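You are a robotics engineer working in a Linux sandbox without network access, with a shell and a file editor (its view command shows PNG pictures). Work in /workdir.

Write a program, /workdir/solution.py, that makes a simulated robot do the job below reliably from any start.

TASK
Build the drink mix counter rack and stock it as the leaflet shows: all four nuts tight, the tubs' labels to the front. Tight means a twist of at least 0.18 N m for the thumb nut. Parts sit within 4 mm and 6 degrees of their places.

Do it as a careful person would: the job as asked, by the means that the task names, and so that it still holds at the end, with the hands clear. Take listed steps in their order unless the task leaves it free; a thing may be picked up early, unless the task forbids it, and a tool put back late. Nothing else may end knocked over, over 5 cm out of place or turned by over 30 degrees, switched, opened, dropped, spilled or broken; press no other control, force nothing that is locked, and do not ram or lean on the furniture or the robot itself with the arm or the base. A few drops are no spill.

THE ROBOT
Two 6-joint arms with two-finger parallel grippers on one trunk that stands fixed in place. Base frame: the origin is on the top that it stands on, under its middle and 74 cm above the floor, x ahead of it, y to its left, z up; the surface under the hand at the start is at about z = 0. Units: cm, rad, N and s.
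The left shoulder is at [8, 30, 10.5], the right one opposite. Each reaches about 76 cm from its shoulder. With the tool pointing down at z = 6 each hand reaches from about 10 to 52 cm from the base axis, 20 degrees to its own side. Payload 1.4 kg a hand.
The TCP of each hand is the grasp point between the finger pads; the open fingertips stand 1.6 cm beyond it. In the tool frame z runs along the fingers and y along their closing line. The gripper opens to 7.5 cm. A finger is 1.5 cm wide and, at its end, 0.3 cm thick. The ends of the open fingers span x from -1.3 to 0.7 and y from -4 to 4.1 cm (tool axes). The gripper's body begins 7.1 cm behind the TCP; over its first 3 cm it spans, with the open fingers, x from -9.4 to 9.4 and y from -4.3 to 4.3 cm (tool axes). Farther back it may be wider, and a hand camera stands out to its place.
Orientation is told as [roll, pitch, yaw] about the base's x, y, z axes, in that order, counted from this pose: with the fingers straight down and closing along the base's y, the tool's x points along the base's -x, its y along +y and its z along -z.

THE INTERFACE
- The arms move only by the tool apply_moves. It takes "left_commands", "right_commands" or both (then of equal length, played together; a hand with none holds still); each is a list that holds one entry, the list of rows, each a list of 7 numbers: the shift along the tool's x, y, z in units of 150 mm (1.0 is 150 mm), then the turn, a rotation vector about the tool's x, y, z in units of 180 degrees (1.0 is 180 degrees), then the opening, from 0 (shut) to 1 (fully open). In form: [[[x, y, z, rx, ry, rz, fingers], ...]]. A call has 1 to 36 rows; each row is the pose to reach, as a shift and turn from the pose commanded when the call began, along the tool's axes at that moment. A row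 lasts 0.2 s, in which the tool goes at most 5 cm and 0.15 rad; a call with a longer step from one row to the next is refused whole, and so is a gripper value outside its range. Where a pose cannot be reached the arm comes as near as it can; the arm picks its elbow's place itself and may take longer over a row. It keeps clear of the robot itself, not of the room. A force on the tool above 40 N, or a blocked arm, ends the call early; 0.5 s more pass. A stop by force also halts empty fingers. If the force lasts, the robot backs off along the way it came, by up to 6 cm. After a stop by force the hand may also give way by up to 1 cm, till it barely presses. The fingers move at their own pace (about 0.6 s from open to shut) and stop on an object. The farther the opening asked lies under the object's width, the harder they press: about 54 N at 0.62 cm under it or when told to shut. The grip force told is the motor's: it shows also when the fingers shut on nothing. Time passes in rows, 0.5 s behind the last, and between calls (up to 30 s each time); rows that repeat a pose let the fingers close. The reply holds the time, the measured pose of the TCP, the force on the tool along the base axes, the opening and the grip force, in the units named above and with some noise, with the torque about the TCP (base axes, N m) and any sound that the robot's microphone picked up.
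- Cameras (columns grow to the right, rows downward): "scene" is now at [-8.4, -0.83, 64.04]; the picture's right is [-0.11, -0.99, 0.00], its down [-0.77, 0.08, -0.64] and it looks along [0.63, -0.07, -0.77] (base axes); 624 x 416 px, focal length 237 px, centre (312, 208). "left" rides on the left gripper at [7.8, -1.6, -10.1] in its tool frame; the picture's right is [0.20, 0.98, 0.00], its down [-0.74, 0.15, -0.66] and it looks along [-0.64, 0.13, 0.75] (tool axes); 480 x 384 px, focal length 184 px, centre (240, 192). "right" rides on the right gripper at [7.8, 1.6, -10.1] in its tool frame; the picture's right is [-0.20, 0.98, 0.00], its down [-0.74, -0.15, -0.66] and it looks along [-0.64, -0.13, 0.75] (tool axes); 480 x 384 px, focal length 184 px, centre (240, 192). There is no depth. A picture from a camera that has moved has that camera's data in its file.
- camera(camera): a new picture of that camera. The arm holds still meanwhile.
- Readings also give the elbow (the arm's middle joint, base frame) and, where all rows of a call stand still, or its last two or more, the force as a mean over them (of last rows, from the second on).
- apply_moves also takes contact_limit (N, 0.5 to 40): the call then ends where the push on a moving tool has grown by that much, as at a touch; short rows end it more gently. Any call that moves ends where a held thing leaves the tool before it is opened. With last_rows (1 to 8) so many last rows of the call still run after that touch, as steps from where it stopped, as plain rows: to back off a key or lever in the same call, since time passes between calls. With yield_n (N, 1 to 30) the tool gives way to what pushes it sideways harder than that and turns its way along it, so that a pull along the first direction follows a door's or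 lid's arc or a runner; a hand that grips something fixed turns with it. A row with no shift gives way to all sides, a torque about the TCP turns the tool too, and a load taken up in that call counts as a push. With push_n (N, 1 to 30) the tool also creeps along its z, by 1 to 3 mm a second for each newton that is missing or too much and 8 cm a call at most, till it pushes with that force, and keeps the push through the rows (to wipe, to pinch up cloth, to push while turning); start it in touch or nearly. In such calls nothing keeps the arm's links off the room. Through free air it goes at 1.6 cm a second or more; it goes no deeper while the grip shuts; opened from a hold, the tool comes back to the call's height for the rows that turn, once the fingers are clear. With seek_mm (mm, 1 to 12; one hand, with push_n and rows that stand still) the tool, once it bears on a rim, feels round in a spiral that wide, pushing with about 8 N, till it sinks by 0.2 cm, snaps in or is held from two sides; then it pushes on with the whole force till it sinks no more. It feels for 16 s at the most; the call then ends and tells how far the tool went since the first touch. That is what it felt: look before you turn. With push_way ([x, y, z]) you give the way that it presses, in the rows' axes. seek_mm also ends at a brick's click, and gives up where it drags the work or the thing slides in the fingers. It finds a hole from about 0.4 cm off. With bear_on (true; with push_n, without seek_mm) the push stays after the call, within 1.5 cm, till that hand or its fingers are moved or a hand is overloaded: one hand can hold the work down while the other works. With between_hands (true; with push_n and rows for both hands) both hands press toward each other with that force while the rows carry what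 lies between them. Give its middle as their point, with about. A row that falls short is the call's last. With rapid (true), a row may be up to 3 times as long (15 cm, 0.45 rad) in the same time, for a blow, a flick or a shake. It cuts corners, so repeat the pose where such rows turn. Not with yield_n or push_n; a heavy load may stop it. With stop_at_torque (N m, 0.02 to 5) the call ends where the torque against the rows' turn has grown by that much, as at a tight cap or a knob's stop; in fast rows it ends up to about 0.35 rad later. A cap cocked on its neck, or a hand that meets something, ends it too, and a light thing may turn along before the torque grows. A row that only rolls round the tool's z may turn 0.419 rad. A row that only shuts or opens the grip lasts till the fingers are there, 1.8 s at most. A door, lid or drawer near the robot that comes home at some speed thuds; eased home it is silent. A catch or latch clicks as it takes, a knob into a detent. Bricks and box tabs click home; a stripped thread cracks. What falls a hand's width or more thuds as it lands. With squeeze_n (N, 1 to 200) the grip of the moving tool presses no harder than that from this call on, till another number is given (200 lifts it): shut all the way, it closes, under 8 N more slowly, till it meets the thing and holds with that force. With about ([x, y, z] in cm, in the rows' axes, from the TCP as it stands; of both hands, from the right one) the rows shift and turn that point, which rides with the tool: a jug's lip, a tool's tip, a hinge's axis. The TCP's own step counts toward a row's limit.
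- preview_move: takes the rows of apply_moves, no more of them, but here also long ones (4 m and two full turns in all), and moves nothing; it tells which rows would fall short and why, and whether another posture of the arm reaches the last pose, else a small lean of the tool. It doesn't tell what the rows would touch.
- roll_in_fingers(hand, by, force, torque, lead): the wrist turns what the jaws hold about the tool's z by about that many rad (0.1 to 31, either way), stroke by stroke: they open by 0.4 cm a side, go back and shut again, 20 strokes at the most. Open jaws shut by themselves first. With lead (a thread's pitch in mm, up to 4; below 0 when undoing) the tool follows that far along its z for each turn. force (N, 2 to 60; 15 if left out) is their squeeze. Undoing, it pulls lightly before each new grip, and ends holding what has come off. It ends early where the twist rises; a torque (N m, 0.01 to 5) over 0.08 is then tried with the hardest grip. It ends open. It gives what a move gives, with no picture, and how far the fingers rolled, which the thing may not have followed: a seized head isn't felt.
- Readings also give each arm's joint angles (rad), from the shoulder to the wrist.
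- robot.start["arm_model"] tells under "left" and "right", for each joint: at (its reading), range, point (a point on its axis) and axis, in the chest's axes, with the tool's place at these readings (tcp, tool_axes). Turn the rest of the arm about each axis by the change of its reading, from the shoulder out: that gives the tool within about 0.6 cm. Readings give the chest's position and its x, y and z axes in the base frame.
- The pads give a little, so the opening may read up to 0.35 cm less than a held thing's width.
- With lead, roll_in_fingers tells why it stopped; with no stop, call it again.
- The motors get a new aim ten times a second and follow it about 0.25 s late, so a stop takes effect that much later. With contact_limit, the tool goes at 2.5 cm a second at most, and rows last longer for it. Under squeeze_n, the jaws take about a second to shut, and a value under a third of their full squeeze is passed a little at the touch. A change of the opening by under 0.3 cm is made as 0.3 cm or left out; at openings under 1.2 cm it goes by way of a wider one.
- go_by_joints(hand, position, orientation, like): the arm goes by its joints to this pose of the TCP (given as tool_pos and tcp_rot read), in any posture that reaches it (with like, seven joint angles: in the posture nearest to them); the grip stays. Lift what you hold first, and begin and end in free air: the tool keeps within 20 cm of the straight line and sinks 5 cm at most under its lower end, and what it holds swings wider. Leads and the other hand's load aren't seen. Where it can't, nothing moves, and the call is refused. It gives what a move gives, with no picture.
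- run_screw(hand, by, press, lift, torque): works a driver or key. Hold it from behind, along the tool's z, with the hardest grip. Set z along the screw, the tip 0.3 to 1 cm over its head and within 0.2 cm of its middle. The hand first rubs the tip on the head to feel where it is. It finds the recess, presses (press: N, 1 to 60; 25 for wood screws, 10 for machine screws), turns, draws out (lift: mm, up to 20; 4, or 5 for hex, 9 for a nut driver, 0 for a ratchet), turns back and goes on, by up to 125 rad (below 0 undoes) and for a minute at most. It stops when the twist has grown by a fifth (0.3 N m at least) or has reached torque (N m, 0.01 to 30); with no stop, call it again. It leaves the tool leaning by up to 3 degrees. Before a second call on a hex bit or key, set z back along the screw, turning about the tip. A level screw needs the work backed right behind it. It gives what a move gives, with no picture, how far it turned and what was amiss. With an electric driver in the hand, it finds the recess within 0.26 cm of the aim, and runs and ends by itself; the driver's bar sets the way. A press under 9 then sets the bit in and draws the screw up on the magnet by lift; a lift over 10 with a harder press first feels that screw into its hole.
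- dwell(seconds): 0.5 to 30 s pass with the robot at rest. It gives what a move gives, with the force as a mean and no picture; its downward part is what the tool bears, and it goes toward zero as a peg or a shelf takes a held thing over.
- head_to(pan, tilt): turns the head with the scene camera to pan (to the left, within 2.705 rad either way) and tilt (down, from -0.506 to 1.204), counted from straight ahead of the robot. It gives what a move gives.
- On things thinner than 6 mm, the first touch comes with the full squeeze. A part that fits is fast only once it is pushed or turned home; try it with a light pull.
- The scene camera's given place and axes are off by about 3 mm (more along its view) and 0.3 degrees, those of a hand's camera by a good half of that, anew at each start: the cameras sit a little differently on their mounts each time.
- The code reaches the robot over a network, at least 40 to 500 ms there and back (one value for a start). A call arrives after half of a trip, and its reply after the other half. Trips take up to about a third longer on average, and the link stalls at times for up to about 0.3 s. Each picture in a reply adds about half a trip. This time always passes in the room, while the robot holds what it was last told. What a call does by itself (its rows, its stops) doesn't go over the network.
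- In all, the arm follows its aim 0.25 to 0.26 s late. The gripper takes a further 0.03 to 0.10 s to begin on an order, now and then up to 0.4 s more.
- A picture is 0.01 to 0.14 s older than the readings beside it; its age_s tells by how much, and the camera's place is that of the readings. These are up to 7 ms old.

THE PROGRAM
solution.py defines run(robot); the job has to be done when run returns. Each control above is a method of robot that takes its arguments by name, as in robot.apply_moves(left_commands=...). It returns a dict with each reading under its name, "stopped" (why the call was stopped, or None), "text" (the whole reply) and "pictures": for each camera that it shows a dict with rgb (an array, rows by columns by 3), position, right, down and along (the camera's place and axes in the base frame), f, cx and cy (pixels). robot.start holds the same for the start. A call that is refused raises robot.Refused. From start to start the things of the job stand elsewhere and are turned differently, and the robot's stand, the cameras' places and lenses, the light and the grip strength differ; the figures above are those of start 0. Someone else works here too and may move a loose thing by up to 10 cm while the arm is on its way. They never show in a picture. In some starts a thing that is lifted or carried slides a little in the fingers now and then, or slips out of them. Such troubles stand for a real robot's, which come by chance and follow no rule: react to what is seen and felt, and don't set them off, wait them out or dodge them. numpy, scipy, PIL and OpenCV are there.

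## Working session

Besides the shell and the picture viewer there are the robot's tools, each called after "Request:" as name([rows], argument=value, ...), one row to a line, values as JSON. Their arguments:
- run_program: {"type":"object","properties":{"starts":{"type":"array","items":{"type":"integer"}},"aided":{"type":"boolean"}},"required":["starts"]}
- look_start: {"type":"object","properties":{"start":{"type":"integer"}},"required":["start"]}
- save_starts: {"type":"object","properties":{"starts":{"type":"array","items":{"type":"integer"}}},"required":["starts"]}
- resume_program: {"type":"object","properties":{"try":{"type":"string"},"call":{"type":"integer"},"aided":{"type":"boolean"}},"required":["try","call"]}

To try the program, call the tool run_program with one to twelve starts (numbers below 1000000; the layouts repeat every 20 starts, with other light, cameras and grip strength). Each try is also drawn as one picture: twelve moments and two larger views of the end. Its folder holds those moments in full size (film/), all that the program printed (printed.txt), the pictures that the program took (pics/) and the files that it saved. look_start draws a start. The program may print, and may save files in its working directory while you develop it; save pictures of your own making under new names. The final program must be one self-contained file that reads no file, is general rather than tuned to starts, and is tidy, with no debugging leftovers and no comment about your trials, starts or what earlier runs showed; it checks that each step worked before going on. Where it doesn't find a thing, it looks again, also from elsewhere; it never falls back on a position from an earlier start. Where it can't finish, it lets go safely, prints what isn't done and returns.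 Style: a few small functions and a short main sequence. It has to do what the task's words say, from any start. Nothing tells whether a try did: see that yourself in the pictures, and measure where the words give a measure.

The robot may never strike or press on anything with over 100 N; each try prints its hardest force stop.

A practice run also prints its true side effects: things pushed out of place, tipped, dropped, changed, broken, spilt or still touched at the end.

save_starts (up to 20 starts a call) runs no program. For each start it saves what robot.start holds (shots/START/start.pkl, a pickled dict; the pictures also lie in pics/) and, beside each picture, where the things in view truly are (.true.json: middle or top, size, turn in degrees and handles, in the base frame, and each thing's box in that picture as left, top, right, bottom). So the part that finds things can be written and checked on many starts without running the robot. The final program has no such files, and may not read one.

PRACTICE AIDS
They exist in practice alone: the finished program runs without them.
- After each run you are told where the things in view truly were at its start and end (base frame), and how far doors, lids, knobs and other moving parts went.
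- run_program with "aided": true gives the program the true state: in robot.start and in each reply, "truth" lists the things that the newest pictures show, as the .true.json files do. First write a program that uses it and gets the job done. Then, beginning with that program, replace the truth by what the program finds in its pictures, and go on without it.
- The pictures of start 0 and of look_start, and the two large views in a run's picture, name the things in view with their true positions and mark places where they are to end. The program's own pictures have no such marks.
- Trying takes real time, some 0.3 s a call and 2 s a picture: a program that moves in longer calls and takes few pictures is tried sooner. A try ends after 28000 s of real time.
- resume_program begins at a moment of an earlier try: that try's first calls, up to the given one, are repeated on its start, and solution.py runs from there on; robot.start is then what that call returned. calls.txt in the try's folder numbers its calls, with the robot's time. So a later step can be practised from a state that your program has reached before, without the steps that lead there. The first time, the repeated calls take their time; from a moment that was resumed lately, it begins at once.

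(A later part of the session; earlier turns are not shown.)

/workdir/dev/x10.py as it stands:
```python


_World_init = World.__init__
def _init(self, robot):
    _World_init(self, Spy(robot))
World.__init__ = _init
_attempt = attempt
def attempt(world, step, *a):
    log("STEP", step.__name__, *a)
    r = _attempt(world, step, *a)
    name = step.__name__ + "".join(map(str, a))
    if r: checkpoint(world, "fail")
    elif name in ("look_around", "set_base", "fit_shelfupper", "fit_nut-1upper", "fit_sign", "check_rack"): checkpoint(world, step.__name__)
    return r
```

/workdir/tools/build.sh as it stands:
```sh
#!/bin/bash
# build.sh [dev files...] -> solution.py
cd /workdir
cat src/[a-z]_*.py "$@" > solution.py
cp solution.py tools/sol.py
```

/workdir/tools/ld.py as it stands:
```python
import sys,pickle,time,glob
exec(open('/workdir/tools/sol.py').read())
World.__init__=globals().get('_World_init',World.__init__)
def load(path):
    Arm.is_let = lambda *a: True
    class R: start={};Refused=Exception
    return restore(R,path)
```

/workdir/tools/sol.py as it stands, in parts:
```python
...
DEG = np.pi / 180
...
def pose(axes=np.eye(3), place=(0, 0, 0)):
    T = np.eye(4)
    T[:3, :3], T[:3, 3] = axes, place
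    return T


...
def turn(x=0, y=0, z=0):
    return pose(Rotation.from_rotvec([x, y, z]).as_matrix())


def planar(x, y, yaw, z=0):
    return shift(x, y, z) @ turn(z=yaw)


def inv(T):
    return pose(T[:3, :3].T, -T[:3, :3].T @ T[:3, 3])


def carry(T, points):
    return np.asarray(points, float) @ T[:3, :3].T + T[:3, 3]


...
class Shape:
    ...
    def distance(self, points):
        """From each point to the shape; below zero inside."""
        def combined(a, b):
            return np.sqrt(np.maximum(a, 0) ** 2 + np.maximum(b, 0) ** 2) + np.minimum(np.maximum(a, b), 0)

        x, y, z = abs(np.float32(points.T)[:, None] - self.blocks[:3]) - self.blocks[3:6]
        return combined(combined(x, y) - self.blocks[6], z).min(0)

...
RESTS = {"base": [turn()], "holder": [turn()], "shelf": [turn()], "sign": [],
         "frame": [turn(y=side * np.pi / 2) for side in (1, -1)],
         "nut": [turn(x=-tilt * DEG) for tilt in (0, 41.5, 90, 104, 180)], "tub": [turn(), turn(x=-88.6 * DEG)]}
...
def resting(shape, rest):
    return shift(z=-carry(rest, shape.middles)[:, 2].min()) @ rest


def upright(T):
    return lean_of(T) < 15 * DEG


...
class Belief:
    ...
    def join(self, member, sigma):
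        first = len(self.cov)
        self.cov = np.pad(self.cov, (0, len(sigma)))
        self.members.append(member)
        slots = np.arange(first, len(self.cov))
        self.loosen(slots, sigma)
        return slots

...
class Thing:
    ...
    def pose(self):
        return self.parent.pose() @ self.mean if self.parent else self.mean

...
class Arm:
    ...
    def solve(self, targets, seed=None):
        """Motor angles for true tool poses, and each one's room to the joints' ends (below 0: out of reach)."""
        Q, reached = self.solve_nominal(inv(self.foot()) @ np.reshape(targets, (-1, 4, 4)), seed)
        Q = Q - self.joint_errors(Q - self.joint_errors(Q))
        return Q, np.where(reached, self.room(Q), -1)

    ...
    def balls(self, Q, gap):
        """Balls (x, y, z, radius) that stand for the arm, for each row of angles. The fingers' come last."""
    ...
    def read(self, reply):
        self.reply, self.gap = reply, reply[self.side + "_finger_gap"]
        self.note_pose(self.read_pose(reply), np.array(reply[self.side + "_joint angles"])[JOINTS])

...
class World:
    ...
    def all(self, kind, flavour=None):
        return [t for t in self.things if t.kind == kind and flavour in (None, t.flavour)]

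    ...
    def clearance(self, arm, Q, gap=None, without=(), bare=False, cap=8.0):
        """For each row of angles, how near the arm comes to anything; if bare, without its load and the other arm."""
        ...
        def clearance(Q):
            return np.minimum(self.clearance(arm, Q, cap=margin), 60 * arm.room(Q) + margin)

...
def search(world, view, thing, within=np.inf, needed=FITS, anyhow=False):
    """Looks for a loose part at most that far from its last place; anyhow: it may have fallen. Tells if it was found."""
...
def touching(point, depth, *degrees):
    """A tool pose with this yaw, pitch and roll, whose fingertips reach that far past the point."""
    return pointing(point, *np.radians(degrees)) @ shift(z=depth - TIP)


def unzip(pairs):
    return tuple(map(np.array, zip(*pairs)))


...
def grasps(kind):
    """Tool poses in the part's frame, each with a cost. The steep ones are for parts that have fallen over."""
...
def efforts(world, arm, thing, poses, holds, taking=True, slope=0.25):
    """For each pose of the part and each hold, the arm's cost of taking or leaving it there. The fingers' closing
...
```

```bash
cd /workdir && cat > tools/t63.py <<'E'
exec(open('/workdir/tools/ld.py').read())
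w=load('/workdir/runs/042_start128/state_fail.pkl')
tub=[t for t in w.all('tub') if not upright(t.pose())][0]
T0=tub.mean.copy(); h,c=unzip(grasps('tub'))
print({k:v[1][:3,3].round() for k,v in w.fixtures.items()})
for x,y in ((50,-25),(48,0),(12,-48)):
    out=[]
    for b in range(0,360,30):
        tub.mean=planar(x,y,b*DEG)@resting(tub.shape,RESTS['tub'][1])@turn(z=np.arctan2(-T0[2,0],-T0[2,1]))
        out.append('/'.join(str((efforts(w,a,tub,[tub.mean],h,True,0.65)<np.inf).sum()) for a in w.arms))
    print(x,y,*out)
tub.mean=planar(50,-25,270*DEG)@resting(tub.shape,RESTS['tub'][1])
a=w.right
tools=np.array([tub.mean@touching((0,0,5.4),1.2,yaw,p) for yaw in (90,270) for p in range(80,151,10)])
Q,room=a.solve(tools)
print(room.round(2)); print(w.clearance(a,Q,5.45,[tub],bare=True))
for k,v in w.fixtures.items(): print(k,[round(float((v[0].distance(carry(inv(v[1]),b[:,:3]))-b[:,3]).min()),1) for b in a.balls(Q,5.45)[:8,3:]])
E
python tools/t63.py
```

```text
{'pole': array([0., 0., 0.]), 'left': array([ 6., 30.,  0.]), 'right': array([  6., -30.,   0.]), 'leaflet': array([ 50., -11.,   0.]), 'right of us': array([  0., -51.,   0.]), 'left of us': array([ 0., 41.,  0.])}
50 -25 0/0 0/18 0/7 0/9 0/12 0/19 0/0 0/0 0/0 0/0 0/0 0/0
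48 0 0/0 9/7 6/3 0/0 5/1 8/10 0/0 0/0 0/0 0/0 0/0 0/0
12 -48 0/3 0/0 0/12 0/28 0/19 0/0 0/0 0/0 0/0 0/0 0/21 0/25
[-1.   -1.    0.34  0.74  1.03  1.01  0.98  0.84 -1.   -1.   -1.   -1.   -0.98 -0.99 -1.   -1.02]
[-10.52  -9.36  -8.27  -7.37  -5.36  -5.11  -4.95  -4.78 -20.45 -21.66 -23.   -24.48 -25.32 -23.62 -21.24 -18.27]
pole [32.8, 32.0, 31.1, 29.4, 28.2, 27.1, 26.3, 26.0]
left [50.3, 50.7, 51.1, 51.8, 52.3, 51.7, 51.4, 51.4]
right [14.1, 14.4, 14.7, 15.3, 15.7, 16.0, 16.2, 16.2]
leaflet [-10.5, -9.4, -8.3, -7.4, -5.4, -5.1, -5.0, -4.8]
right of us [20.3, 20.6, 20.9, 20.9, 20.9, 20.9, 20.9, 20.9]
left of us [64.7, 64.4, 64.1, 64.1, 64.1, 64.1, 64.1, 64.1]
```

```bash
cd /workdir && tools/build.sh dev/dev.py dev/x10.py dev/x11.py
```

```text
(no output)
```

Request:
run_program(starts=[130,131,132,133,1014,1015,1017,1019], aided=true)

```text
start 130: the program ran to its end; ended at 1276 s after 667 calls; force stops 0; side effects: none; picture: runs/043_start130/film.png
truly, at the start (base frame, cm): counter rack base middle [25.3, 13.8, 1.3], turned 9.0 degrees; side frame middle [40.9, 41.8, 10.7], turned -98.0 degrees; side frame middle [40.2, 36.6, 10.7], turned -98.0 degrees; header sign middle [41.6, 47.0, 4.6], turned -8.0 degrees; small shelf middle [19.7, -6.0, 0.9], turned 5.0 degrees; orange drink mix tub middle [47.5, 26.6, 3.1], turned -77.0 degrees; orange drink mix tub middle [42.1, -4.4, 3.1], turned -5.0 degrees; orange drink mix tub middle [50.4, -5.2, 3.1], turned -110.0 degrees; small shelf middle [32.1, -15.8, 0.9], turned -1.0 degrees; lemon drink mix tub middle [50.3, 17.9, 3.1], turned -144.0 degrees; lemon drink mix tub middle [50.4, 5.3, 3.1], turned -53.0 degrees; lemon drink mix tub middle [57.1, -13.5, 3.1], turned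 -29.0 degrees; thumb nut middle [16.8, 42.1, 0.8], turned -58.0 degrees; thumb nut middle [21.9, 38.0, 0.8], turned -121.0 degrees; thumb nut middle [27.1, 36.9, 0.8], turned 77.0 degrees; thumb nut middle [26.3, 30.1, 0.8], turned -107.0 degrees
truly, at the end (base frame, cm): counter rack base middle [20.2, 2.8, 1.3], turned -89.0 degrees; side frame middle [20.4, 13.5, 10.7], turned -89.0 degrees; side frame middle [20.6, -7.9, 10.7], turned -89.0 degrees; header sign middle [28.1, 3.1, 20.0], turned -89.0 degrees; small shelf middle [15.7, 2.7, 5.5], turned -90.0 degrees; orange drink mix tub middle [15.7, 2.7, 8.1], turned -89.0 degrees; orange drink mix tub middle [15.7, 8.2, 8.1], turned -89.0 degrees; orange drink mix tub middle [15.8, -2.5, 8.1], turned -88.0 degrees; small shelf middle [23.1, 2.9, 12.1], turned 90.0 degrees; lemon drink mix tub middle [23.1, -2.5, 14.7], turned -89.0 degrees; lemon drink mix tub middle [23.0, 2.9, 14.7], turned -90.0 degrees; lemon drink mix tub middle [23.0, 8.2, 14.7], turned -90.0 degrees; thumb nut middle [21.9, 38.0, 0.8], turned -121.0 degrees; thumb nut middle [27.1, 36.9, 0.8], turned 77.0 degrees; thumb nut middle [26.3, 30.1, 0.8], turned -107.0 degrees; orange spray bottle middle [13.9, 78.2, 5.9], turned -86.0 degrees
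checkpoint look_around 58 180.5
checkpoint set_base 141 336.0
checkpoint fit_shelf 321 636.0
checkpoint fit_sign 368 704.1
checkpoint check_rack 665 1265.7

start 131: the program ran to its end; ended at 1098 s after 618 calls; force stops 0; side effects: none; picture: runs/043_start131/film.png
truly, at the start (base frame, cm): counter rack base middle [32.3, -12.7, 1.3], turned -88.0 degrees; side frame middle [41.4, 15.3, 10.7], turned -106.0 degrees; side frame middle [40.0, 10.3, 10.7], turned -106.0 degrees; header sign middle [42.9, 20.3, 4.6], turned -16.0 degrees; small shelf middle [26.0, -31.3, 0.9], turned -4.0 degrees; orange drink mix tub middle [48.9, -1.1, 3.1], turned -72.0 degrees; orange drink mix tub middle [47.0, -24.2, 3.1], turned -36.0 degrees; orange drink mix tub middle [50.0, -35.0, 3.1], turned -119.0 degrees; small shelf middle [30.6, -42.6, 0.9], turned 6.0 degrees; lemon drink mix tub middle [50.0, -9.3, 3.1], turned -129.0 degrees; lemon drink mix tub middle [49.2, -17.0, 3.1], turned -81.0 degrees; lemon drink mix tub middle [51.9, -44.6, 3.1], turned 113.0 degrees; thumb nut middle [21.8, 20.4, 0.8], turned -90.0 degrees; thumb nut middle [20.1, 4.8, 0.8], turned -112.0 degrees; thumb nut middle [14.0, 4.0, 0.8], turned -76.0 degrees; thumb nut middle [18.0, -8.2, 0.8], turned -100.0 degrees
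truly, at the end (base frame, cm): counter rack base middle [19.2, -2.8, 1.3], turned -90.0 degrees; side frame middle [19.5, 7.9, 10.7], turned -90.0 degrees; side frame middle [19.5, -13.5, 10.7], turned -90.0 degrees; header sign middle [27.1, -2.7, 20.0], turned -90.0 degrees; small shelf middle [14.6, -2.8, 5.5], turned 90.0 degrees; orange drink mix tub middle [14.8, -8.1, 8.1], turned -91.0 degrees; orange drink mix tub middle [14.7, 2.6, 8.1], turned -89.0 degrees; orange drink mix tub middle [14.6, -2.8, 8.1], turned -90.0 degrees; small shelf middle [22.2, -2.7, 12.1], turned 90.0 degrees; lemon drink mix tub middle [22.1, -2.7, 14.7], turned -91.0 degrees; lemon drink mix tub middle [22.1, -8.2, 14.7], turned -91.0 degrees; lemon drink mix tub middle [22.1, 2.6, 14.7], turned -89.0 degrees; thumb nut middle [21.8, 20.4, 0.8], turned -90.0 degrees; thumb nut middle [25.9, 31.7, 0.8], turned -38.0 degrees; thumb nut middle [42.2, -33.9, 0.8], turned 5.0 degrees; dust cap middle [3.4, 55.8, 1.6], turned -90.0 degrees
checkpoint look_around 56 159.5
checkpoint set_base 145 304.1
checkpoint fit_shelf 329 583.5
checkpoint fit_sign 377 644.5
checkpoint check_rack 616 1087.4

start 132: the program ran to its end; ended at 1273 s after 617 calls; force stops 0; side effects: none; picture: runs/043_start132/film.png
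truly, at the start (base frame, cm): counter rack base middle [25.2, -8.6, 1.3], turned -156.0 degrees; side frame middle [43.0, 21.0, 10.7], turned -89.0 degrees; side frame middle [43.2, 15.8, 10.7], turned -89.0 degrees; header sign middle [42.9, 26.2, 4.6], turned 1.0 degrees; small shelf middle [32.2, -28.1, 0.9], turned -3.0 degrees; orange drink mix tub middle [47.8, 5.6, 3.1], turned -67.0 degrees; orange drink mix tub middle [47.1, -18.8, 3.1], turned -51.0 degrees; orange drink mix tub middle [50.0, -26.4, 3.1], turned -106.0 degrees; small shelf middle [26.7, -38.9, 0.9], turned 8.0 degrees; lemon drink mix tub middle [49.2, -2.4, 3.1], turned 81.0 degrees; lemon drink mix tub middle [47.0, -11.1, 3.1], turned -100.0 degrees; lemon drink mix tub middle [53.0, -34.0, 3.1], turned -54.0 degrees; thumb nut middle [17.2, 19.9, 0.8], turned -120.0 degrees; thumb nut middle [23.6, 20.0, 0.8], turned -75.0 degrees; thumb nut middle [34.7, 9.1, 0.8], turned -92.0 degrees; thumb nut middle [17.9, 9.1, 0.8], turned -64.0 degrees
truly, at the end (base frame, cm): counter rack base middle [21.1, -0.2, 1.3], turned -90.0 degrees; side frame middle [21.4, 10.5, 10.7], turned -90.0 degrees; side frame middle [21.3, -10.9, 10.7], turned -90.0 degrees; header sign middle [28.9, -0.1, 20.0], turned -90.0 degrees; small shelf middle [24.0, -0.2, 12.1], turned 90.0 degrees; orange drink mix tub middle [16.5, 0.0, 8.1], turned -89.0 degrees; orange drink mix tub middle [16.4, 5.1, 8.1], turned -88.0 degrees; orange drink mix tub middle [16.4, -5.7, 8.1], turned -87.0 degrees; small shelf middle [16.5, -0.2, 5.5], turned 90.0 degrees; lemon drink mix tub middle [24.2, 5.0, 14.7], turned -91.0 degrees; lemon drink mix tub middle [24.0, -0.2, 14.7], turned -91.0 degrees; lemon drink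 mix tub middle [24.0, -5.7, 14.7], turned -92.0 degrees; thumb nut middle [17.2, 19.9, 0.8], turned -120.0 degrees; thumb nut middle [23.6, 20.0, 0.8], turned -75.0 degrees; thumb nut middle [38.1, -19.5, 0.8], turned 59.0 degrees; thumb nut middle [32.3, -21.4, 0.8], turned 115.0 degrees
checkpoint look_around 41 130.6
checkpoint set_base 120 294.0
checkpoint fit_shelf 302 609.2
checkpoint fit_sign 352 687.9
checkpoint check_rack 615 1261.8

start 133: the program ran to its end; ended at 1233 s after 659 calls; force stops 0; side effects: none; picture: runs/043_start133/film.png
truly, at the start (base frame, cm): counter rack base middle [23.9, 3.2, 1.3], turned 7.0 degrees; side frame middle [41.9, 30.8, 10.7], turned -98.0 degrees; side frame middle [41.1, 25.6, 10.7], turned -98.0 degrees; header sign middle [42.6, 35.9, 4.6], turned -8.0 degrees; small shelf middle [18.6, -14.7, 0.9], turned -10.0 degrees; orange drink mix tub middle [45.9, 14.4, 3.1], turned -80.0 degrees; orange drink mix tub middle [41.4, -15.1, 3.1], turned -95.0 degrees; orange drink mix tub middle [50.6, -13.6, 3.1], turned -94.0 degrees; small shelf middle [27.2, -27.7, 0.9], turned -12.0 degrees; lemon drink mix tub middle [49.2, 6.3, 3.1], turned -134.0 degrees; lemon drink mix tub middle [48.4, -4.5, 3.1], turned -69.0 degrees; lemon drink mix tub middle [49.7, -23.9, 3.1], turned -26.0 degrees; thumb nut middle [20.3, 35.6, 0.8], turned -101.0 degrees; thumb nut middle [16.8, 19.7, 0.8], turned -111.0 degrees; thumb nut middle [30.3, 18.9, 0.8], turned -77.0 degrees; thumb nut middle [24.1, 19.5, 0.8], turned -77.0 degrees
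truly, at the end (base frame, cm): counter rack base middle [22.7, 5.7, 1.3], turned -87.0 degrees; side frame middle [22.4, 16.5, 10.7], turned -87.0 degrees; side frame middle [23.5, -4.9, 10.7], turned -88.0 degrees; header sign middle [30.5, 6.2, 20.0], turned -87.0 degrees; small shelf middle [18.1, 5.5, 5.5], turned 93.0 degrees; orange drink mix tub middle [18.6, 0.0, 8.1], turned -86.0 degrees; orange drink mix tub middle [18.0, 11.0, 8.1], turned -85.0 degrees; orange drink mix tub middle [18.2, 5.5, 8.1], turned -86.0 degrees; small shelf middle [25.5, 5.9, 12.1], turned 93.0 degrees; lemon drink mix tub middle [25.8, 0.4, 14.7], turned -87.0 degrees; lemon drink mix tub middle [25.6, 5.9, 14.7], turned -86.0 degrees; lemon drink mix tub middle [25.1, 11.1, 14.7], turned -88.0 degrees; thumb nut middle [20.3, 35.6, 0.8], turned -101.0 degrees; thumb nut middle [25.2, 29.3, 0.8], turned -171.0 degrees; thumb nut middle [35.6, -20.3, 0.8], turned -54.0 degrees; thumb nut middle [41.6, -22.3, 0.8], turned -48.0 degrees
checkpoint look_around 39 114.7
checkpoint set_base 165 347.3
checkpoint fit_shelf 326 620.9
checkpoint fit_sign 373 687.5
checkpoint check_rack 657 1223.5

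start 1014: the program ran to its end; ended at 2202 s after 1193 calls; force stops 0; side effects: cr tub00 was dropped, not set down; cr tub01 was dropped, not set down; cr tub10 was dropped, not set down; picture: runs/043_start1014/film.png
truly, at the start (base frame, cm): counter rack base middle [29.1, -18.4, 1.3], turned -97.0 degrees; side frame middle [42.0, 9.1, 10.7], turned -99.0 degrees; side frame middle [41.1, 4.0, 10.7], turned -99.0 degrees; header sign middle [42.8, 14.2, 4.6], turned -9.0 degrees; small shelf middle [31.2, -37.2, 0.9], turned 2.0 degrees; orange drink mix tub middle [50.8, -5.8, 3.1], turned -13.0 degrees; orange drink mix tub middle [46.5, -29.0, 3.1], turned -13.0 degrees; orange drink mix tub middle [50.4, -36.3, 3.1], turned -110.0 degrees; small shelf middle [27.8, -47.5, 0.9], turned 2.0 degrees; lemon drink mix tub middle [48.8, -14.3, 3.1], turned -116.0 degrees; lemon drink mix tub middle [49.1, -22.3, 3.1], turned -90.0 degrees; thumb nut middle [23.1, 17.3, 0.8], turned -21.0 degrees; thumb nut middle [17.8, 11.5, 0.8], turned -56.0 degrees; thumb nut middle [15.3, 0.5, 0.8], turned -62.0 degrees; thumb nut middle [25.7, 1.5, 0.8], turned -105.0 degrees; green spray bottle middle [28.9, 48.2, 5.9], turned -90.0 degrees
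truly, at the end (base frame, cm): counter rack base middle [19.2, 0.7, 1.3], turned -89.0 degrees; side frame middle [19.2, 11.4, 10.7], turned -89.0 degrees; side frame middle [19.7, -10.0, 10.7], turned -89.0 degrees; header sign middle [27.0, 0.8, 20.0], turned -89.0 degrees; small shelf middle [22.2, 0.7, 12.1], turned 91.0 degrees; orange drink mix tub middle [14.5, 6.2, 8.1], turned -89.0 degrees; orange drink mix tub middle [14.7, -4.8, 8.1], turned -86.0 degrees; orange drink mix tub middle [14.7, 0.6, 8.1], turned -88.0 degrees; small shelf middle [14.8, 0.5, 5.5], turned 91.0 degrees; lemon drink mix tub middle [22.1, 6.3, 14.7], turned -85.0 degrees; lemon drink mix tub middle [22.2, 0.6, 14.7], turned -89.0 degrees; lemon drink mix tub middle [22.4, -4.5, 14.7], turned -90.0 degrees; thumb nut middle [37.6, 25.0, 0.8], turned 159.0 degrees; thumb nut middle [27.6, 25.1, 0.8], turned 110.0 degrees; thumb nut middle [7.1, -50.5, 0.8], turned 163.0 degrees; thumb nut middle [41.1, -32.8, 0.8], turned 165.0 degrees
checkpoint look_around 38 121.7
checkpoint set_base 153 315.9
checkpoint fit_shelf 318 578.2
checkpoint fit_sign 473 730.9
checkpoint check_rack 1191 2191.7

start 1015: the program ran to its end; ended at 1755 s after 872 calls; force stops 0; side effects: none; picture: runs/043_start1015/film.png
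truly, at the start (base frame, cm): counter rack base middle [25.2, -13.6, 1.3], turned -97.0 degrees; side frame middle [36.1, 16.8, 10.7], turned -119.0 degrees; side frame middle [33.6, 12.3, 10.7], turned -119.0 degrees; header sign middle [38.7, 21.4, 4.6], turned -29.0 degrees; small shelf middle [28.1, -32.2, 0.9], turned -2.0 degrees; orange drink mix tub middle [40.8, 1.5, 3.1], turned -97.0 degrees; orange drink mix tub middle [42.9, -23.7, 3.1], turned -39.0 degrees; orange drink mix tub middle [44.7, -32.0, 3.1], turned -90.0 degrees; small shelf middle [25.8, -41.6, 0.9], turned 5.0 degrees; lemon drink mix tub middle [45.3, -8.3, 3.1], turned -126.0 degrees; lemon drink mix tub middle [44.0, -16.1, 3.1], turned -79.0 degrees; lemon drink mix tub middle [44.9, -43.6, 3.1], turned -38.0 degrees; thumb nut middle [12.0, 11.7, 0.8], turned -82.0 degrees; thumb nut middle [8.1, 6.2, 0.8], turned -57.0 degrees; thumb nut middle [15.8, 3.9, 0.8], turned -108.0 degrees; thumb nut middle [20.6, 6.9, 0.8], turned -91.0 degrees
truly, at the end (base frame, cm): counter rack base middle [19.8, -3.6, 1.3], turned -91.0 degrees; side frame middle [20.2, 7.1, 10.7], turned -91.0 degrees; side frame middle [19.9, -14.3, 10.7], turned -91.0 degrees; header sign middle [27.7, -3.5, 20.0], turned -91.0 degrees; small shelf middle [15.3, -3.4, 5.5], turned 90.0 degrees; orange drink mix tub middle [15.4, -8.9, 8.1], turned -90.0 degrees; orange drink mix tub middle [15.4, 1.9, 8.1], turned -91.0 degrees; orange drink mix tub middle [15.5, -3.5, 8.1], turned -91.0 degrees; small shelf middle [22.7, -3.6, 12.1], turned 89.0 degrees; lemon drink mix tub middle [22.6, -8.9, 14.7], turned -92.0 degrees; lemon drink mix tub middle [22.6, -3.6, 14.7], turned -90.0 degrees; lemon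 drink mix tub middle [22.6, 1.7, 14.7], turned -90.0 degrees; thumb nut middle [35.1, 34.6, 0.8], turned 8.0 degrees; thumb nut middle [38.6, -13.4, 0.8], turned 33.0 degrees; thumb nut middle [38.6, -19.3, 0.8], turned -48.0 degrees; thumb nut middle [25.0, 34.6, 0.8], turned -62.0 degrees
checkpoint look_around 39 116.5
checkpoint set_base 151 308.3
checkpoint fit_shelf 308 581.5
checkpoint fit_sign 358 651.7
checkpoint check_rack 870 1745.3

start 1017: the program ran to its end; ended at 4031 s after 1363 calls; force stops 0; side effects: cr tub02 on the floor; picture: runs/043_start1017/film.png
truly, at the start (base frame, cm): counter rack base middle [29.8, -18.6, 1.3], turned -86.0 degrees; side frame middle [41.3, 7.7, 10.7], turned -101.0 degrees; side frame middle [40.3, 2.6, 10.7], turned -101.0 degrees; header sign middle [42.3, 12.8, 4.6], turned -11.0 degrees; small shelf middle [26.6, -39.3, 0.9], turned 1.0 degrees; orange drink mix tub middle [46.4, -6.4, 3.1], turned -62.0 degrees; orange drink mix tub middle [49.4, -29.2, 3.1], turned -41.0 degrees; orange drink mix tub middle [44.0, -39.6, 3.1], turned -90.0 degrees; small shelf middle [32.7, -49.7, 0.9], turned -3.0 degrees; lemon drink mix tub middle [48.0, -14.0, 3.1], turned -130.0 degrees; lemon drink mix tub middle [46.2, -21.5, 3.1], turned -65.0 degrees; lemon drink mix tub middle [52.7, -49.7, 3.1], turned 10.0 degrees; thumb nut middle [15.4, 14.5, 0.8], turned -80.0 degrees; thumb nut middle [23.1, 9.0, 0.8], turned -121.0 degrees; thumb nut middle [16.2, -9.3, 0.8], turned -96.0 degrees; thumb nut middle [22.8, 0.3, 0.8], turned -17.0 degrees
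truly, at the end (base frame, cm): counter rack base middle [17.9, 0.0, 1.3], turned -90.0 degrees; side frame middle [18.2, 10.7, 10.7], turned -90.0 degrees; side frame middle [18.2, -10.7, 10.7], turned -90.0 degrees; header sign middle [25.8, 0.1, 20.0], turned -90.0 degrees; small shelf middle [13.4, 0.0, 5.5], turned 90.0 degrees; orange drink mix tub middle [13.4, 0.0, 8.1], turned -86.0 degrees; orange drink mix tub middle [13.2, -5.1, 8.1], turned -86.0 degrees; small shelf middle [20.7, 0.1, 12.1], turned 90.0 degrees; lemon drink mix tub middle [21.0, 0.1, 14.7], turned -88.0 degrees; lemon drink mix tub middle [20.6, -5.2, 14.7], turned -87.0 degrees; lemon drink mix tub middle [21.0, 5.2, 14.7], turned -90.0 degrees; thumb nut middle [34.7, 24.6, 0.8], turned -35.0 degrees; thumb nut middle [24.9, 24.8, 0.8], turned -150.0 degrees; thumb nut middle [6.9, -52.9, 0.8], turned -123.0 degrees; lane divider middle [29.4, -70.5, 3.3], turned -90.0 degrees; lane divider middle [29.4, -66.5, 3.3], turned -90.0 degrees
checkpoint look_around 40 145.2
checkpoint set_base 159 378.4
checkpoint fit_shelf 318 707.0
checkpoint fit_sign 377 796.3
checkpoint fail 1362 4021.9
Stopped, as the orange tub is not to be found. Not done: orange tub 3, the last check.

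start 1019: the program ran to its end; ended at 1316 s after 643 calls; force stops 1, the hardest at 45 N; side effects: none; picture: runs/043_start1019/film.png
truly, at the start (base frame, cm): counter rack base middle [24.0, -7.0, 1.3], turned -168.0 degrees; side frame middle [40.8, 20.4, 10.7], turned -120.0 degrees; side frame middle [38.2, 15.9, 10.7], turned -120.0 degrees; header sign middle [43.4, 24.9, 4.6], turned -30.0 degrees; small shelf middle [30.8, -28.8, 0.9], turned 11.0 degrees; orange drink mix tub middle [48.8, 3.7, 3.1], turned -76.0 degrees; orange drink mix tub middle [44.7, -19.1, 3.1], turned -21.0 degrees; orange drink mix tub middle [49.0, -30.8, 3.1], turned -115.0 degrees; small shelf middle [29.6, -39.7, 0.9], turned -176.0 degrees; lemon drink mix tub middle [49.1, -4.2, 3.1], turned 176.0 degrees; lemon drink mix tub middle [46.1, -11.1, 3.1], turned -74.0 degrees; lemon drink mix tub middle [58.0, -40.9, 3.1], turned 55.0 degrees; thumb nut middle [14.7, 14.4, 0.8], turned 171.0 degrees; thumb nut middle [22.2, 21.9, 0.8], turned -85.0 degrees; thumb nut middle [22.1, 16.2, 0.8], turned -118.0 degrees; thumb nut middle [17.3, 9.5, 0.8], turned -79.0 degrees
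truly, at the end (base frame, cm): counter rack base middle [21.9, -1.1, 1.3], turned -93.0 degrees; side frame middle [22.6, 9.6, 10.7], turned -93.0 degrees; side frame middle [21.7, -11.7, 10.7], turned -93.0 degrees; header sign middle [29.7, -1.2, 20.0], turned -93.0 degrees; small shelf middle [24.8, -1.1, 12.1], turned 88.0 degrees; orange drink mix tub middle [48.8, 3.7, 3.1], turned -76.0 degrees; orange drink mix tub middle [38.5, -32.1, 3.1], turned -1.0 degrees; orange drink mix tub middle [28.4, -37.9, 3.1], turned -1.0 degrees; small shelf middle [17.5, -0.8, 5.5], turned -93.0 degrees; lemon drink mix tub middle [24.9, -1.2, 14.7], turned -92.0 degrees; lemon drink mix tub middle [50.6, -17.4, 2.1], turned 41.0 degrees; lemon drink mix tub middle [63.9, -37.4, 2.1], turned 100.0 degrees; thumb nut middle [32.6, -19.7, 0.8], turned 171.0 degrees; thumb nut middle [22.2, 21.9, 0.8], turned -85.0 degrees; thumb nut middle [26.5, 36.0, 0.8], turned 36.0 degrees; thumb nut middle [28.4, -28.2, 1.0], turned -32.0 degrees
checkpoint look_around 39 123.7
checkpoint set_base 218 458.9
checkpoint fit_shelf 380 712.9
checkpoint fit_sign 430 778.7
checkpoint fail 642 1307.7
Stopped, as neither hand can take the lemon tub to its place. Not done: lemon tub 2, lemon tub 3, orange tub 1, orange tub 2, orange tub 3, the last check.
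```

```bash
cd /workdir; cat > tools/tubrel.py <<'E'
import re,sys,glob
for f in sorted(glob.glob(f'/workdir/runs/{sys.argv[1]}*/dev.txt')):
    print(f.split('/')[-2]); on=False; row=[]
    for l in open(f):
        if '] stock' in l: step=' '.join(l.split()[-2:])
        if 'enter ' in l and 'tub' in l: on=True; row=[step,l.split()[3][0]]; n=0
        if not on: continue
        if ' floor ' in l: n+=1
        m=re.search(r'(holding|opened|backed) TRUE \[([^]]*)\] yaw (\S+) tilt (\S+)(.*hand yaw (\S+) pitch (\S+))?',l)
        if m:
            v=[float(x) for x in m[2].split()]
            if m[1]=='holding': row+=[f'n{n} hand {m[6]:>4}/{m[7]}']
            row+=[f'| {v[0]:+.2f} {v[1]:+.2f} {v[2]:+.1f} y{float(m[3]):.0f} t{m[4]}']
        m=re.search(r' end +\[([^]]*)\]',l)
        if m: v=[float(x) for x in m[1].split()]; row+=[f'EST {v[1]:+.2f} {-v[0]:+.2f} y{v[5]:+.1f}']
        if ('close_in' in l or 'STEP' in l): on=False; print('  ',*row)
E
python tools/tubrel.py 043_start13; grep -h "TROUBLE" runs/043_start13*/dev.txt | cut -c1-120
```

```text
043_start130
   upper 0 l n2 hand  -46/39 | -0.10 +0.00 +0.1 y-90 t1 | -0.10 +0.00 +0.0 y-90 t0 | -0.10 +0.00 +0.0 y-90 t0 EST -0.15 +0.08 y-1.2
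   upper 1 l n3 hand  -31/30 | +0.00 -0.05 +0.0 y-89 t0 | +0.00 -0.05 +0.0 y-89 t0 | +0.00 -0.05 +0.0 y-89 t0 EST -0.10 +0.04 y-0.5
   upper -1 l n1 hand  -60/39 | -0.20 -0.05 +0.0 y-91 t1 | -0.20 -0.05 +0.0 y-91 t0 | -0.20 -0.05 +0.0 y-91 t0 EST -0.05 -0.03 y-0.5
   lower 0 l n1 hand  -28/41 | +0.00 +0.10 +0.1 y-89 t1 | +0.00 +0.00 +0.0 y-89 t0 | +0.00 +0.00 +0.0 y-89 t0 EST -0.03 -0.01 y+0.0
   lower 1 r n5 hand   63/52 | -0.00 +0.25 +0.2 y-87 t2 | +0.10 +0.35 +0.0 y-87 t0 | +0.10 +0.35 +0.0 y-87 t0 EST -0.02 +0.32 y-0.3 EST -0.03 +0.33 y-0.3
   lower 1 r n1 hand   75/49 | +0.10 +0.15 +0.0 y-88 t1 | +0.10 +0.15 +0.0 y-88 t0 | +0.10 +0.15 +0.0 y-88 t0 EST +0.14 -0.01 y+0.2
   lower -1 l n2 hand -134/21 | +0.00 +0.15 +0.2 y-89 t0 | +0.00 +0.15 +0.0 y-89 t0 | +0.00 +0.15 +0.0 y-89 t0 EST +0.09 -0.01 y+0.2
043_start131
   upper 0 r n5 hand   44/41 | -0.10 +0.00 +0.1 y-91 t0 | -0.10 +0.00 +0.0 y-91 t0 | -0.10 +0.00 +0.0 y-91 t0 EST -0.07 +0.08 y-0.2
   upper 1 r n1 hand   61/39 | -0.10 -0.15 +0.0 y-91 t1 | -0.10 -0.15 +0.0 y-91 t0 | -0.10 -0.15 +0.0 y-91 t0 EST +0.15 -0.11 y+0.1
   upper -1 r n1 hand   73/50 | -0.10 -0.05 +0.2 y-89 t0 | -0.10 -0.05 +0.0 y-89 t0 | -0.10 -0.05 +0.0 y-89 t0 EST +0.05 -0.02 y-0.5
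   lower 0 r n2 hand   44/41 | +0.00 +0.00 +0.0 y-90 t0 | +0.00 +0.00 +0.0 y-90 t0 | +0.00 +0.00 +0.0 y-90 t0 EST -0.07 -0.07 y+0.0
   lower 1 r n1 hand   61/40 | +0.20 +0.05 +0.0 y-91 t1 | +0.20 +0.05 +0.0 y-91 t0 | +0.20 +0.05 +0.0 y-91 t0 EST +0.13 +0.12 y-0.5
   lower -1 r n3 hand   78/1 | -0.00 +0.05 +0.2 y-89 t1 | +0.10 +0.05 +0.0 y-89 t0 | +0.10 +0.05 +0.0 y-89 t0 EST +0.00 -0.05 y+0.1
043_start132
   upper 0 r n1 hand   29/41 | +0.00 -0.10 +0.0 y-91 t1 | +0.00 -0.10 +0.0 y-91 t0 | +0.00 -0.10 +0.0 y-91 t0 EST -0.01 +0.09 y+0.4
   upper 1 r n1 hand   13/31 | -0.10 -0.05 +0.0 y-92 t1 | +0.00 -0.15 +0.0 y-92 t0 | +0.00 -0.15 +0.0 y-92 t0 EST -0.01 -0.05 y+0.0
   upper -1 l n3 hand  -60/39 | -0.10 -0.05 +0.2 y-91 t1 | -0.10 -0.05 +0.0 y-91 t0 | -0.10 -0.05 +0.0 y-91 t0 EST -0.21 -0.02 y+1.7
   lower 0 r n5 hand   45/42 | +0.00 +0.20 +0.1 y-89 t2 | +0.00 +0.20 +0.0 y-89 t0 | +0.00 +0.20 +0.0 y-89 t0 EST +0.01 +0.16 y-0.2
   lower 1 r n1 hand   91/9 | +0.00 -0.15 +0.0 y-87 t1 | -0.10 -0.15 +0.0 y-87 t0 | -0.10 -0.15 +0.0 y-87 t0 EST -0.04 -0.20 y+0.1
   lower -1 r n3 hand   76/10 | +0.00 -0.05 +0.2 y-88 t1 | -0.10 -0.05 +0.0 y-88 t0 | -0.10 -0.05 +0.0 y-88 t0 EST -0.13 -0.14 y+0.2
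043_start133
   upper 0 l n5 hand  -43/40 | +0.10 +0.00 +0.1 y-86 t1 | +0.10 +0.00 +0.0 y-86 t0 | +0.10 +0.00 +0.0 y-86 t0 EST +0.10 -0.01 y-0.2
   upper 1 r n1 hand   62/41 | +0.02 -0.16 +0.2 y-87 t1 | +0.02 -0.16 +0.0 y-87 t0 | +0.02 -0.16 +0.0 y-87 t0 EST +0.01 -0.09 y-0.1
   upper -1 l n5 hand  -58/39 | -0.12 -0.24 +0.1 y-88 t1 | -0.12 -0.14 +0.0 y-88 t0 | -0.12 -0.14 +0.0 y-88 t0 EST -0.20 -0.21 y-0.5
   lower 0 r n5 hand    1/31 | +0.00 +0.00 +0.4 y-86 t1 | +0.10 +0.00 +0.0 y-86 t0 | +0.10 +0.00 +0.0 y-86 t0 EST +0.13 +0.01 y-0.1
   lower 1 l n1 hand  -89/11 | +0.22 -0.16 +0.0 y-86 t1 | +0.22 -0.16 +0.0 y-86 t0 | +0.22 -0.16 +0.0 y-86 t0 EST +0.13 -0.08 y-0.1
   lower -1 r n1 hand   76/51 | +0.18 +0.06 +0.1 y-85 t1 | +0.18 +0.16 +0.0 y-85 t0 | +0.10 +0.00 +0.0 y-86 t0 EST +0.10 +0.04 y-0.1
[582 1105s] TROUBLE stock the orange tub does not sit right 
[172 350s] TROUBLE fit_frame the left hand was stopped: out of reach 
[428 730s] TROUBLE stock the lemon tub has been moved 
[434 736s] TROUBLE stock the lemon tub has been moved 
[592 1012s] TROUBLE no viewpoint
[590 1179s] TROUBLE no viewpoint
[569 1055s] TROUBLE stock the orange tub has been moved 
```

```bash
cd /workdir && for s in 1014 1015 1017 1019; do echo == $s; grep -h "DROPPED\|TROUBLE\|find_again\|   plan.*staging\|make_room\|STEP stock" runs/043_start$s/dev.txt | cut -c1-140 | sed 's/array//; s/  */ /g; s/TROUBLE stock/T/; s/STEP stock/S/' | awk '{k=$3 $4 $5 $6 $7; if(k!=p) print; p=k}' | head -42; done
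```

```text
== 1014
[424 683s] TROUBLE fit_sign the sign does not go in 
[473 731s] S upper 0
[487 766s] DROPPED tub 18/42 [24.34 0.58 34.81] 0.0
[487 766s] T the right arm was stopped on its way: the held thing left the tool (on purpose) 
[488 767s] find_again lemon tub@[27.89 2.56 30.81]
[536 863s] S upper 1
[536 863s] plan inf staging 2.29 ('right', ([ 42. , -45.28, 0. ]), 0)
[599 966s] S upper -1
[599 966s] plan inf staging inf None
[599 966s] make_room lemon tub@[45.83 -0.65 1.93]
[604 991s] T neither hand can take the lemon tub to its place 
[604 991s] plan inf staging inf None
[604 991s] make_room lemon tub@[45.83 -0.65 1.93]
[621 1023s] DROPPED tub 10/20 [ 32.13 -19.06 18.58] 0.0
[621 1023s] T the right arm was stopped on its way: the held thing left the tool (on purpose) 
[622 1024s] find_again orange tub@[ 34.31 -18.13 13.84]
[626 1031s] plan inf staging 8.27 ('right', ([ 32. , -27.28, 2.02]), 89)
[646 1067s] plan inf staging 3.19 ('right', ([ 36. , -33.28, 0. ]), 0)
[694 1151s] S lower 0
[731 1216s] S lower 1
[731 1216s] plan inf staging 1.43 ('right', ([ 42. , -33.28, 0. ]), 0)
[763 1292s] DROPPED tub 33/57 [16.2 -9.11 30.83] 0.0
[763 1292s] T the right arm was stopped on its way: the held thing left the tool (on purpose) 
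[764 1293s] find_again orange tub@[16.67 -5.75 26.39]
[770 1306s] plan inf staging 6.07 ('right', ([ 32. , -21.28, 2.02]), 89)
[792 1356s] plan inf staging 3.07 ('right', ([ 32. , -21.28, 0. ]), 0)
[795 1368s] T the orange tub has been moved 
[795 1368s] plan inf staging 3.0 ('right', ([ 32. , -21.28, 0. ]), 0)
[844 1466s] T the orange tub does not show in the fingers 
[856 1499s] find_again orange tub@[ 24.08 -21.19 -0. ]
[890 1559s] S lower -1
[890 1559s] plan inf staging inf None
[890 1559s] make_room orange tub@[21.9 -7.6 1.13]
[894 1577s] T neither hand can take the orange tub to its place 
[894 1577s] plan inf staging inf None
[894 1577s] make_room orange tub@[21.14 -7.89 -0.72]
[918 1623s] T neither hand can take the orange tub to its place 
[918 1623s] plan inf staging 3.76 ('right', ([ 34. , -19.28, 0. ]), 0)
[947 1679s] TROUBLE no viewpoint
[964 1725s] T the orange tub does not sit right 
[1130 2071s] TROUBLE check_rack the sign or a tub does not stay at its place 
== 1015
[358 652s] S upper 0
[374 690s] DROPPED tub 12/40 [52.25 -9.85 34.66] 0.0
[374 690s] T the right arm was stopped on its way: the held thing left the tool (on purpose) 
[375 691s] find_again lemon tub@[55.82 -9.77 30.31]
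[429 778s] S upper 1
[434 800s] find_again lemon tub@[ 46.17 -12. 1.58]
[458 873s] TROUBLE no viewpoint
[473 931s] find_again lemon tub@[ 44. -41.73 1.87]
[479 945s] find_again lemon tub@[ 43.96 -44.89 1.95]
[483 953s] plan inf staging 2.4 ('right', ([ 36. , -36.97, 0. ]), 0)
[495 985s] DROPPED tub 16/29 [ 38.05 -37.76 9.88] 0.03
[495 985s] T the right arm was stopped on its way: the held thing left the tool (on purpose) 
[496 986s] find_again lemon tub@[ 37.58 -37.13 4.45]
[516 1026s] DROPPED tub 15/26 [ 19. -17.34 22.06] 0.0
[516 1026s] T the right arm was stopped on its way: the held thing left the tool (on purpose) 
[517 1027s] find_again lemon tub@[ 18.25 -16.29 16.81]
[531 1056s] find_again lemon tub@[ 35.8 -37.51 0.99]
[586 1236s] T the lemon tub was not at its place 
[589 1240s] plan 4.19 staging 5.98 ('right', ([ 24. , -38.97, 2.02]), 89)
[646 1321s] S upper -1
[647 1321s] plan inf staging 5.45 ('right', ([ 24. , -38.97, 2.02]), 89)
[656 1354s] T the right hand was stopped: out of reach 
[664 1356s] plan inf staging 6.38 ('right', ([ 24. , -38.97, 2.02]), 89)
[718 1443s] S lower 0
[764 1518s] S lower 1
[806 1593s] S lower -1
== 1017
[377 796s] S upper 0
[424 883s] S upper 1
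[429 905s] T the lemon tub has been moved 
[460 961s] S upper -1
[460 961s] plan inf staging 2.36 ('right', ([ 40. , -49.24, 0. ]), 0)
[515 1074s] S lower 0
[531 1121s] DROPPED tub 32/48 [14.61 6.73 32.09] 0.0
[531 1121s] T the right arm was stopped on its way: the held thing left the tool (on purpose) 
[532 1122s] find_again orange tub@[12.97 11.42 28.74]
[551 1193s] find_again orange tub@[45.92 -6.99 2.07]
[626 1372s] S lower 1
[631 1396s] find_again orange tub@[46.76 -8.28 2.03]
[642 1427s] find_again orange tub@[ 48.2 -30.22 1.87]
[648 1443s] find_again orange tub@[ 48.87 -30.21 2.06]
[666 1483s] DROPPED tub 22/55 [ 28.08 -18.05 26.13] 0.09
[666 1483s] T the right arm was stopped on its way: the held thing left the tool (on purpose) 
[667 1484s] find_again orange tub@[ 31.19 -20.82 21.84]
[679 1511s] find_again orange tub@[ 49.87 -31.02 2.03]
[690 1543s] plan inf staging 4.79 ('right', ([ 34. , -29.24, 0. ]), 0)
[702 1578s] DROPPED tub 16/21 [ 33.88 -29.01 8.88] 0.0
[702 1578s] T the right arm was stopped on its way: the held thing left the tool (on purpose) 
[703 1579s] find_again orange tub@[ 33.88 -29.15 3.43]
[711 1597s] find_again orange tub@[ 29.94 -26.1 2.09]
[728 1658s] find_again orange tub@[12.02 1.88 8.49]
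[751 1746s] TROUBLE no viewpoint
[779 1851s] T the orange tub is not to be found 
[779 1851s] find_again orange tub@[12.02 1.88 8.49]
[840 2101s] T the orange tub is not to be found 
[840 2101s] find_again orange tub@[12.02 1.88 8.49]
[862 2192s] find_again orange tub@[18.05 1.94 8.29]
[885 2272s] TROUBLE no viewpoint
[913 2376s] T the orange tub is not to be found 
[913 2376s] find_again orange tub@[18.05 1.94 8.29]
[926 2431s] find_again orange tub@[12.73 -2.52 5.36]
[935 2472s] find_again orange tub@[11.56 8.14 8.53]
[962 2574s] TROUBLE no viewpoint
[995 2701s] T the orange tub is not to be found 
[995 2701s] find_again orange tub@[11.56 8.14 8.53]
[1055 2937s] T the orange tub is not to be found 
[1055 2937s] find_again orange tub@[11.56 8.14 8.53]
[1151 3209s] S lower -1
[1151 3209s] plan inf staging 7.79 ('left', ([38. , -7.24, 2.02]), 89)
== 1019
[53 146s] TROUBLE set_base the right arm was stopped on its way: stopped in row 11 (right hand): the held thing left the tool; the commanded
[54 147s] find_again nut@[33.26 -3.13 8.71]
[62 169s] TROUBLE set_base the nut has been moved 
[76 206s] TROUBLE set_base the right hand was stopped: stopped in row 3 (right hand): the force on the tool passed its limit at 45 N (the re
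[430 779s] S upper 0
[447 812s] DROPPED tub 4/40 [ 45.33 -16.61 22.86] 0.0
[447 812s] T the right arm was stopped on its way: the held thing left the tool (on purpose) 
[448 813s] find_again lemon tub@[ 47.23 -16.77 17.46]
[470 869s] DROPPED tub 14/38 [27.24 -2.24 36.48] 0.0
[470 869s] T the left arm was stopped on its way: the held thing left the tool (on purpose) 
[471 870s] find_again lemon tub@[29.04 -3.44 31.28]
[523 986s] S upper 1
[523 986s] plan inf staging 2.11 ('right', ([ 42. , -39.2, 0. ]), 0)
[540 1025s] DROPPED tub 3/26 [ 56.66 -34.06 17.77] 0.07
[540 1025s] T the right arm was stopped on its way: the held thing left the tool (on purpose) 
[541 1026s] find_again lemon tub@[ 58.09 -33.9 12.65]
[575 1127s] plan inf staging inf None
[575 1127s] make_room lemon tub@[ 47.34 -15.84 1.95]
[593 1162s] T neither hand can take the lemon tub to its place 
[593 1162s] plan inf staging inf None
[593 1162s] make_room lemon tub@[ 47.31 -15.83 1.94]
[614 1214s] T neither hand can take the lemon tub to its place 
[614 1214s] plan inf staging inf None
[614 1214s] make_room lemon tub@[ 47.3 -15.82 1.92]
[634 1257s] T neither hand can take the lemon tub to its place 
[634 1257s] plan inf staging inf None
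[634 1257s] make_room lemon tub@[ 47.3 -15.82 1.92]
[636 1271s] T neither hand can take the lemon tub to its place 
[636 1271s] plan inf staging inf None
[636 1271s] make_room lemon tub@[ 47.3 -15.82 1.93]
[638 1284s] T neither hand can take the lemon tub to its place 
[638 1284s] plan inf staging inf None
[638 1284s] make_room lemon tub@[ 47.3 -15.82 1.93]
[640 1295s] T neither hand can take the lemon tub to its place 
[640 1295s] plan inf staging inf None
[640 1295s] make_room lemon tub@[ 47.31 -15.82 1.92]
[642 1308s] T neither hand can take the lemon tub to its place 
```

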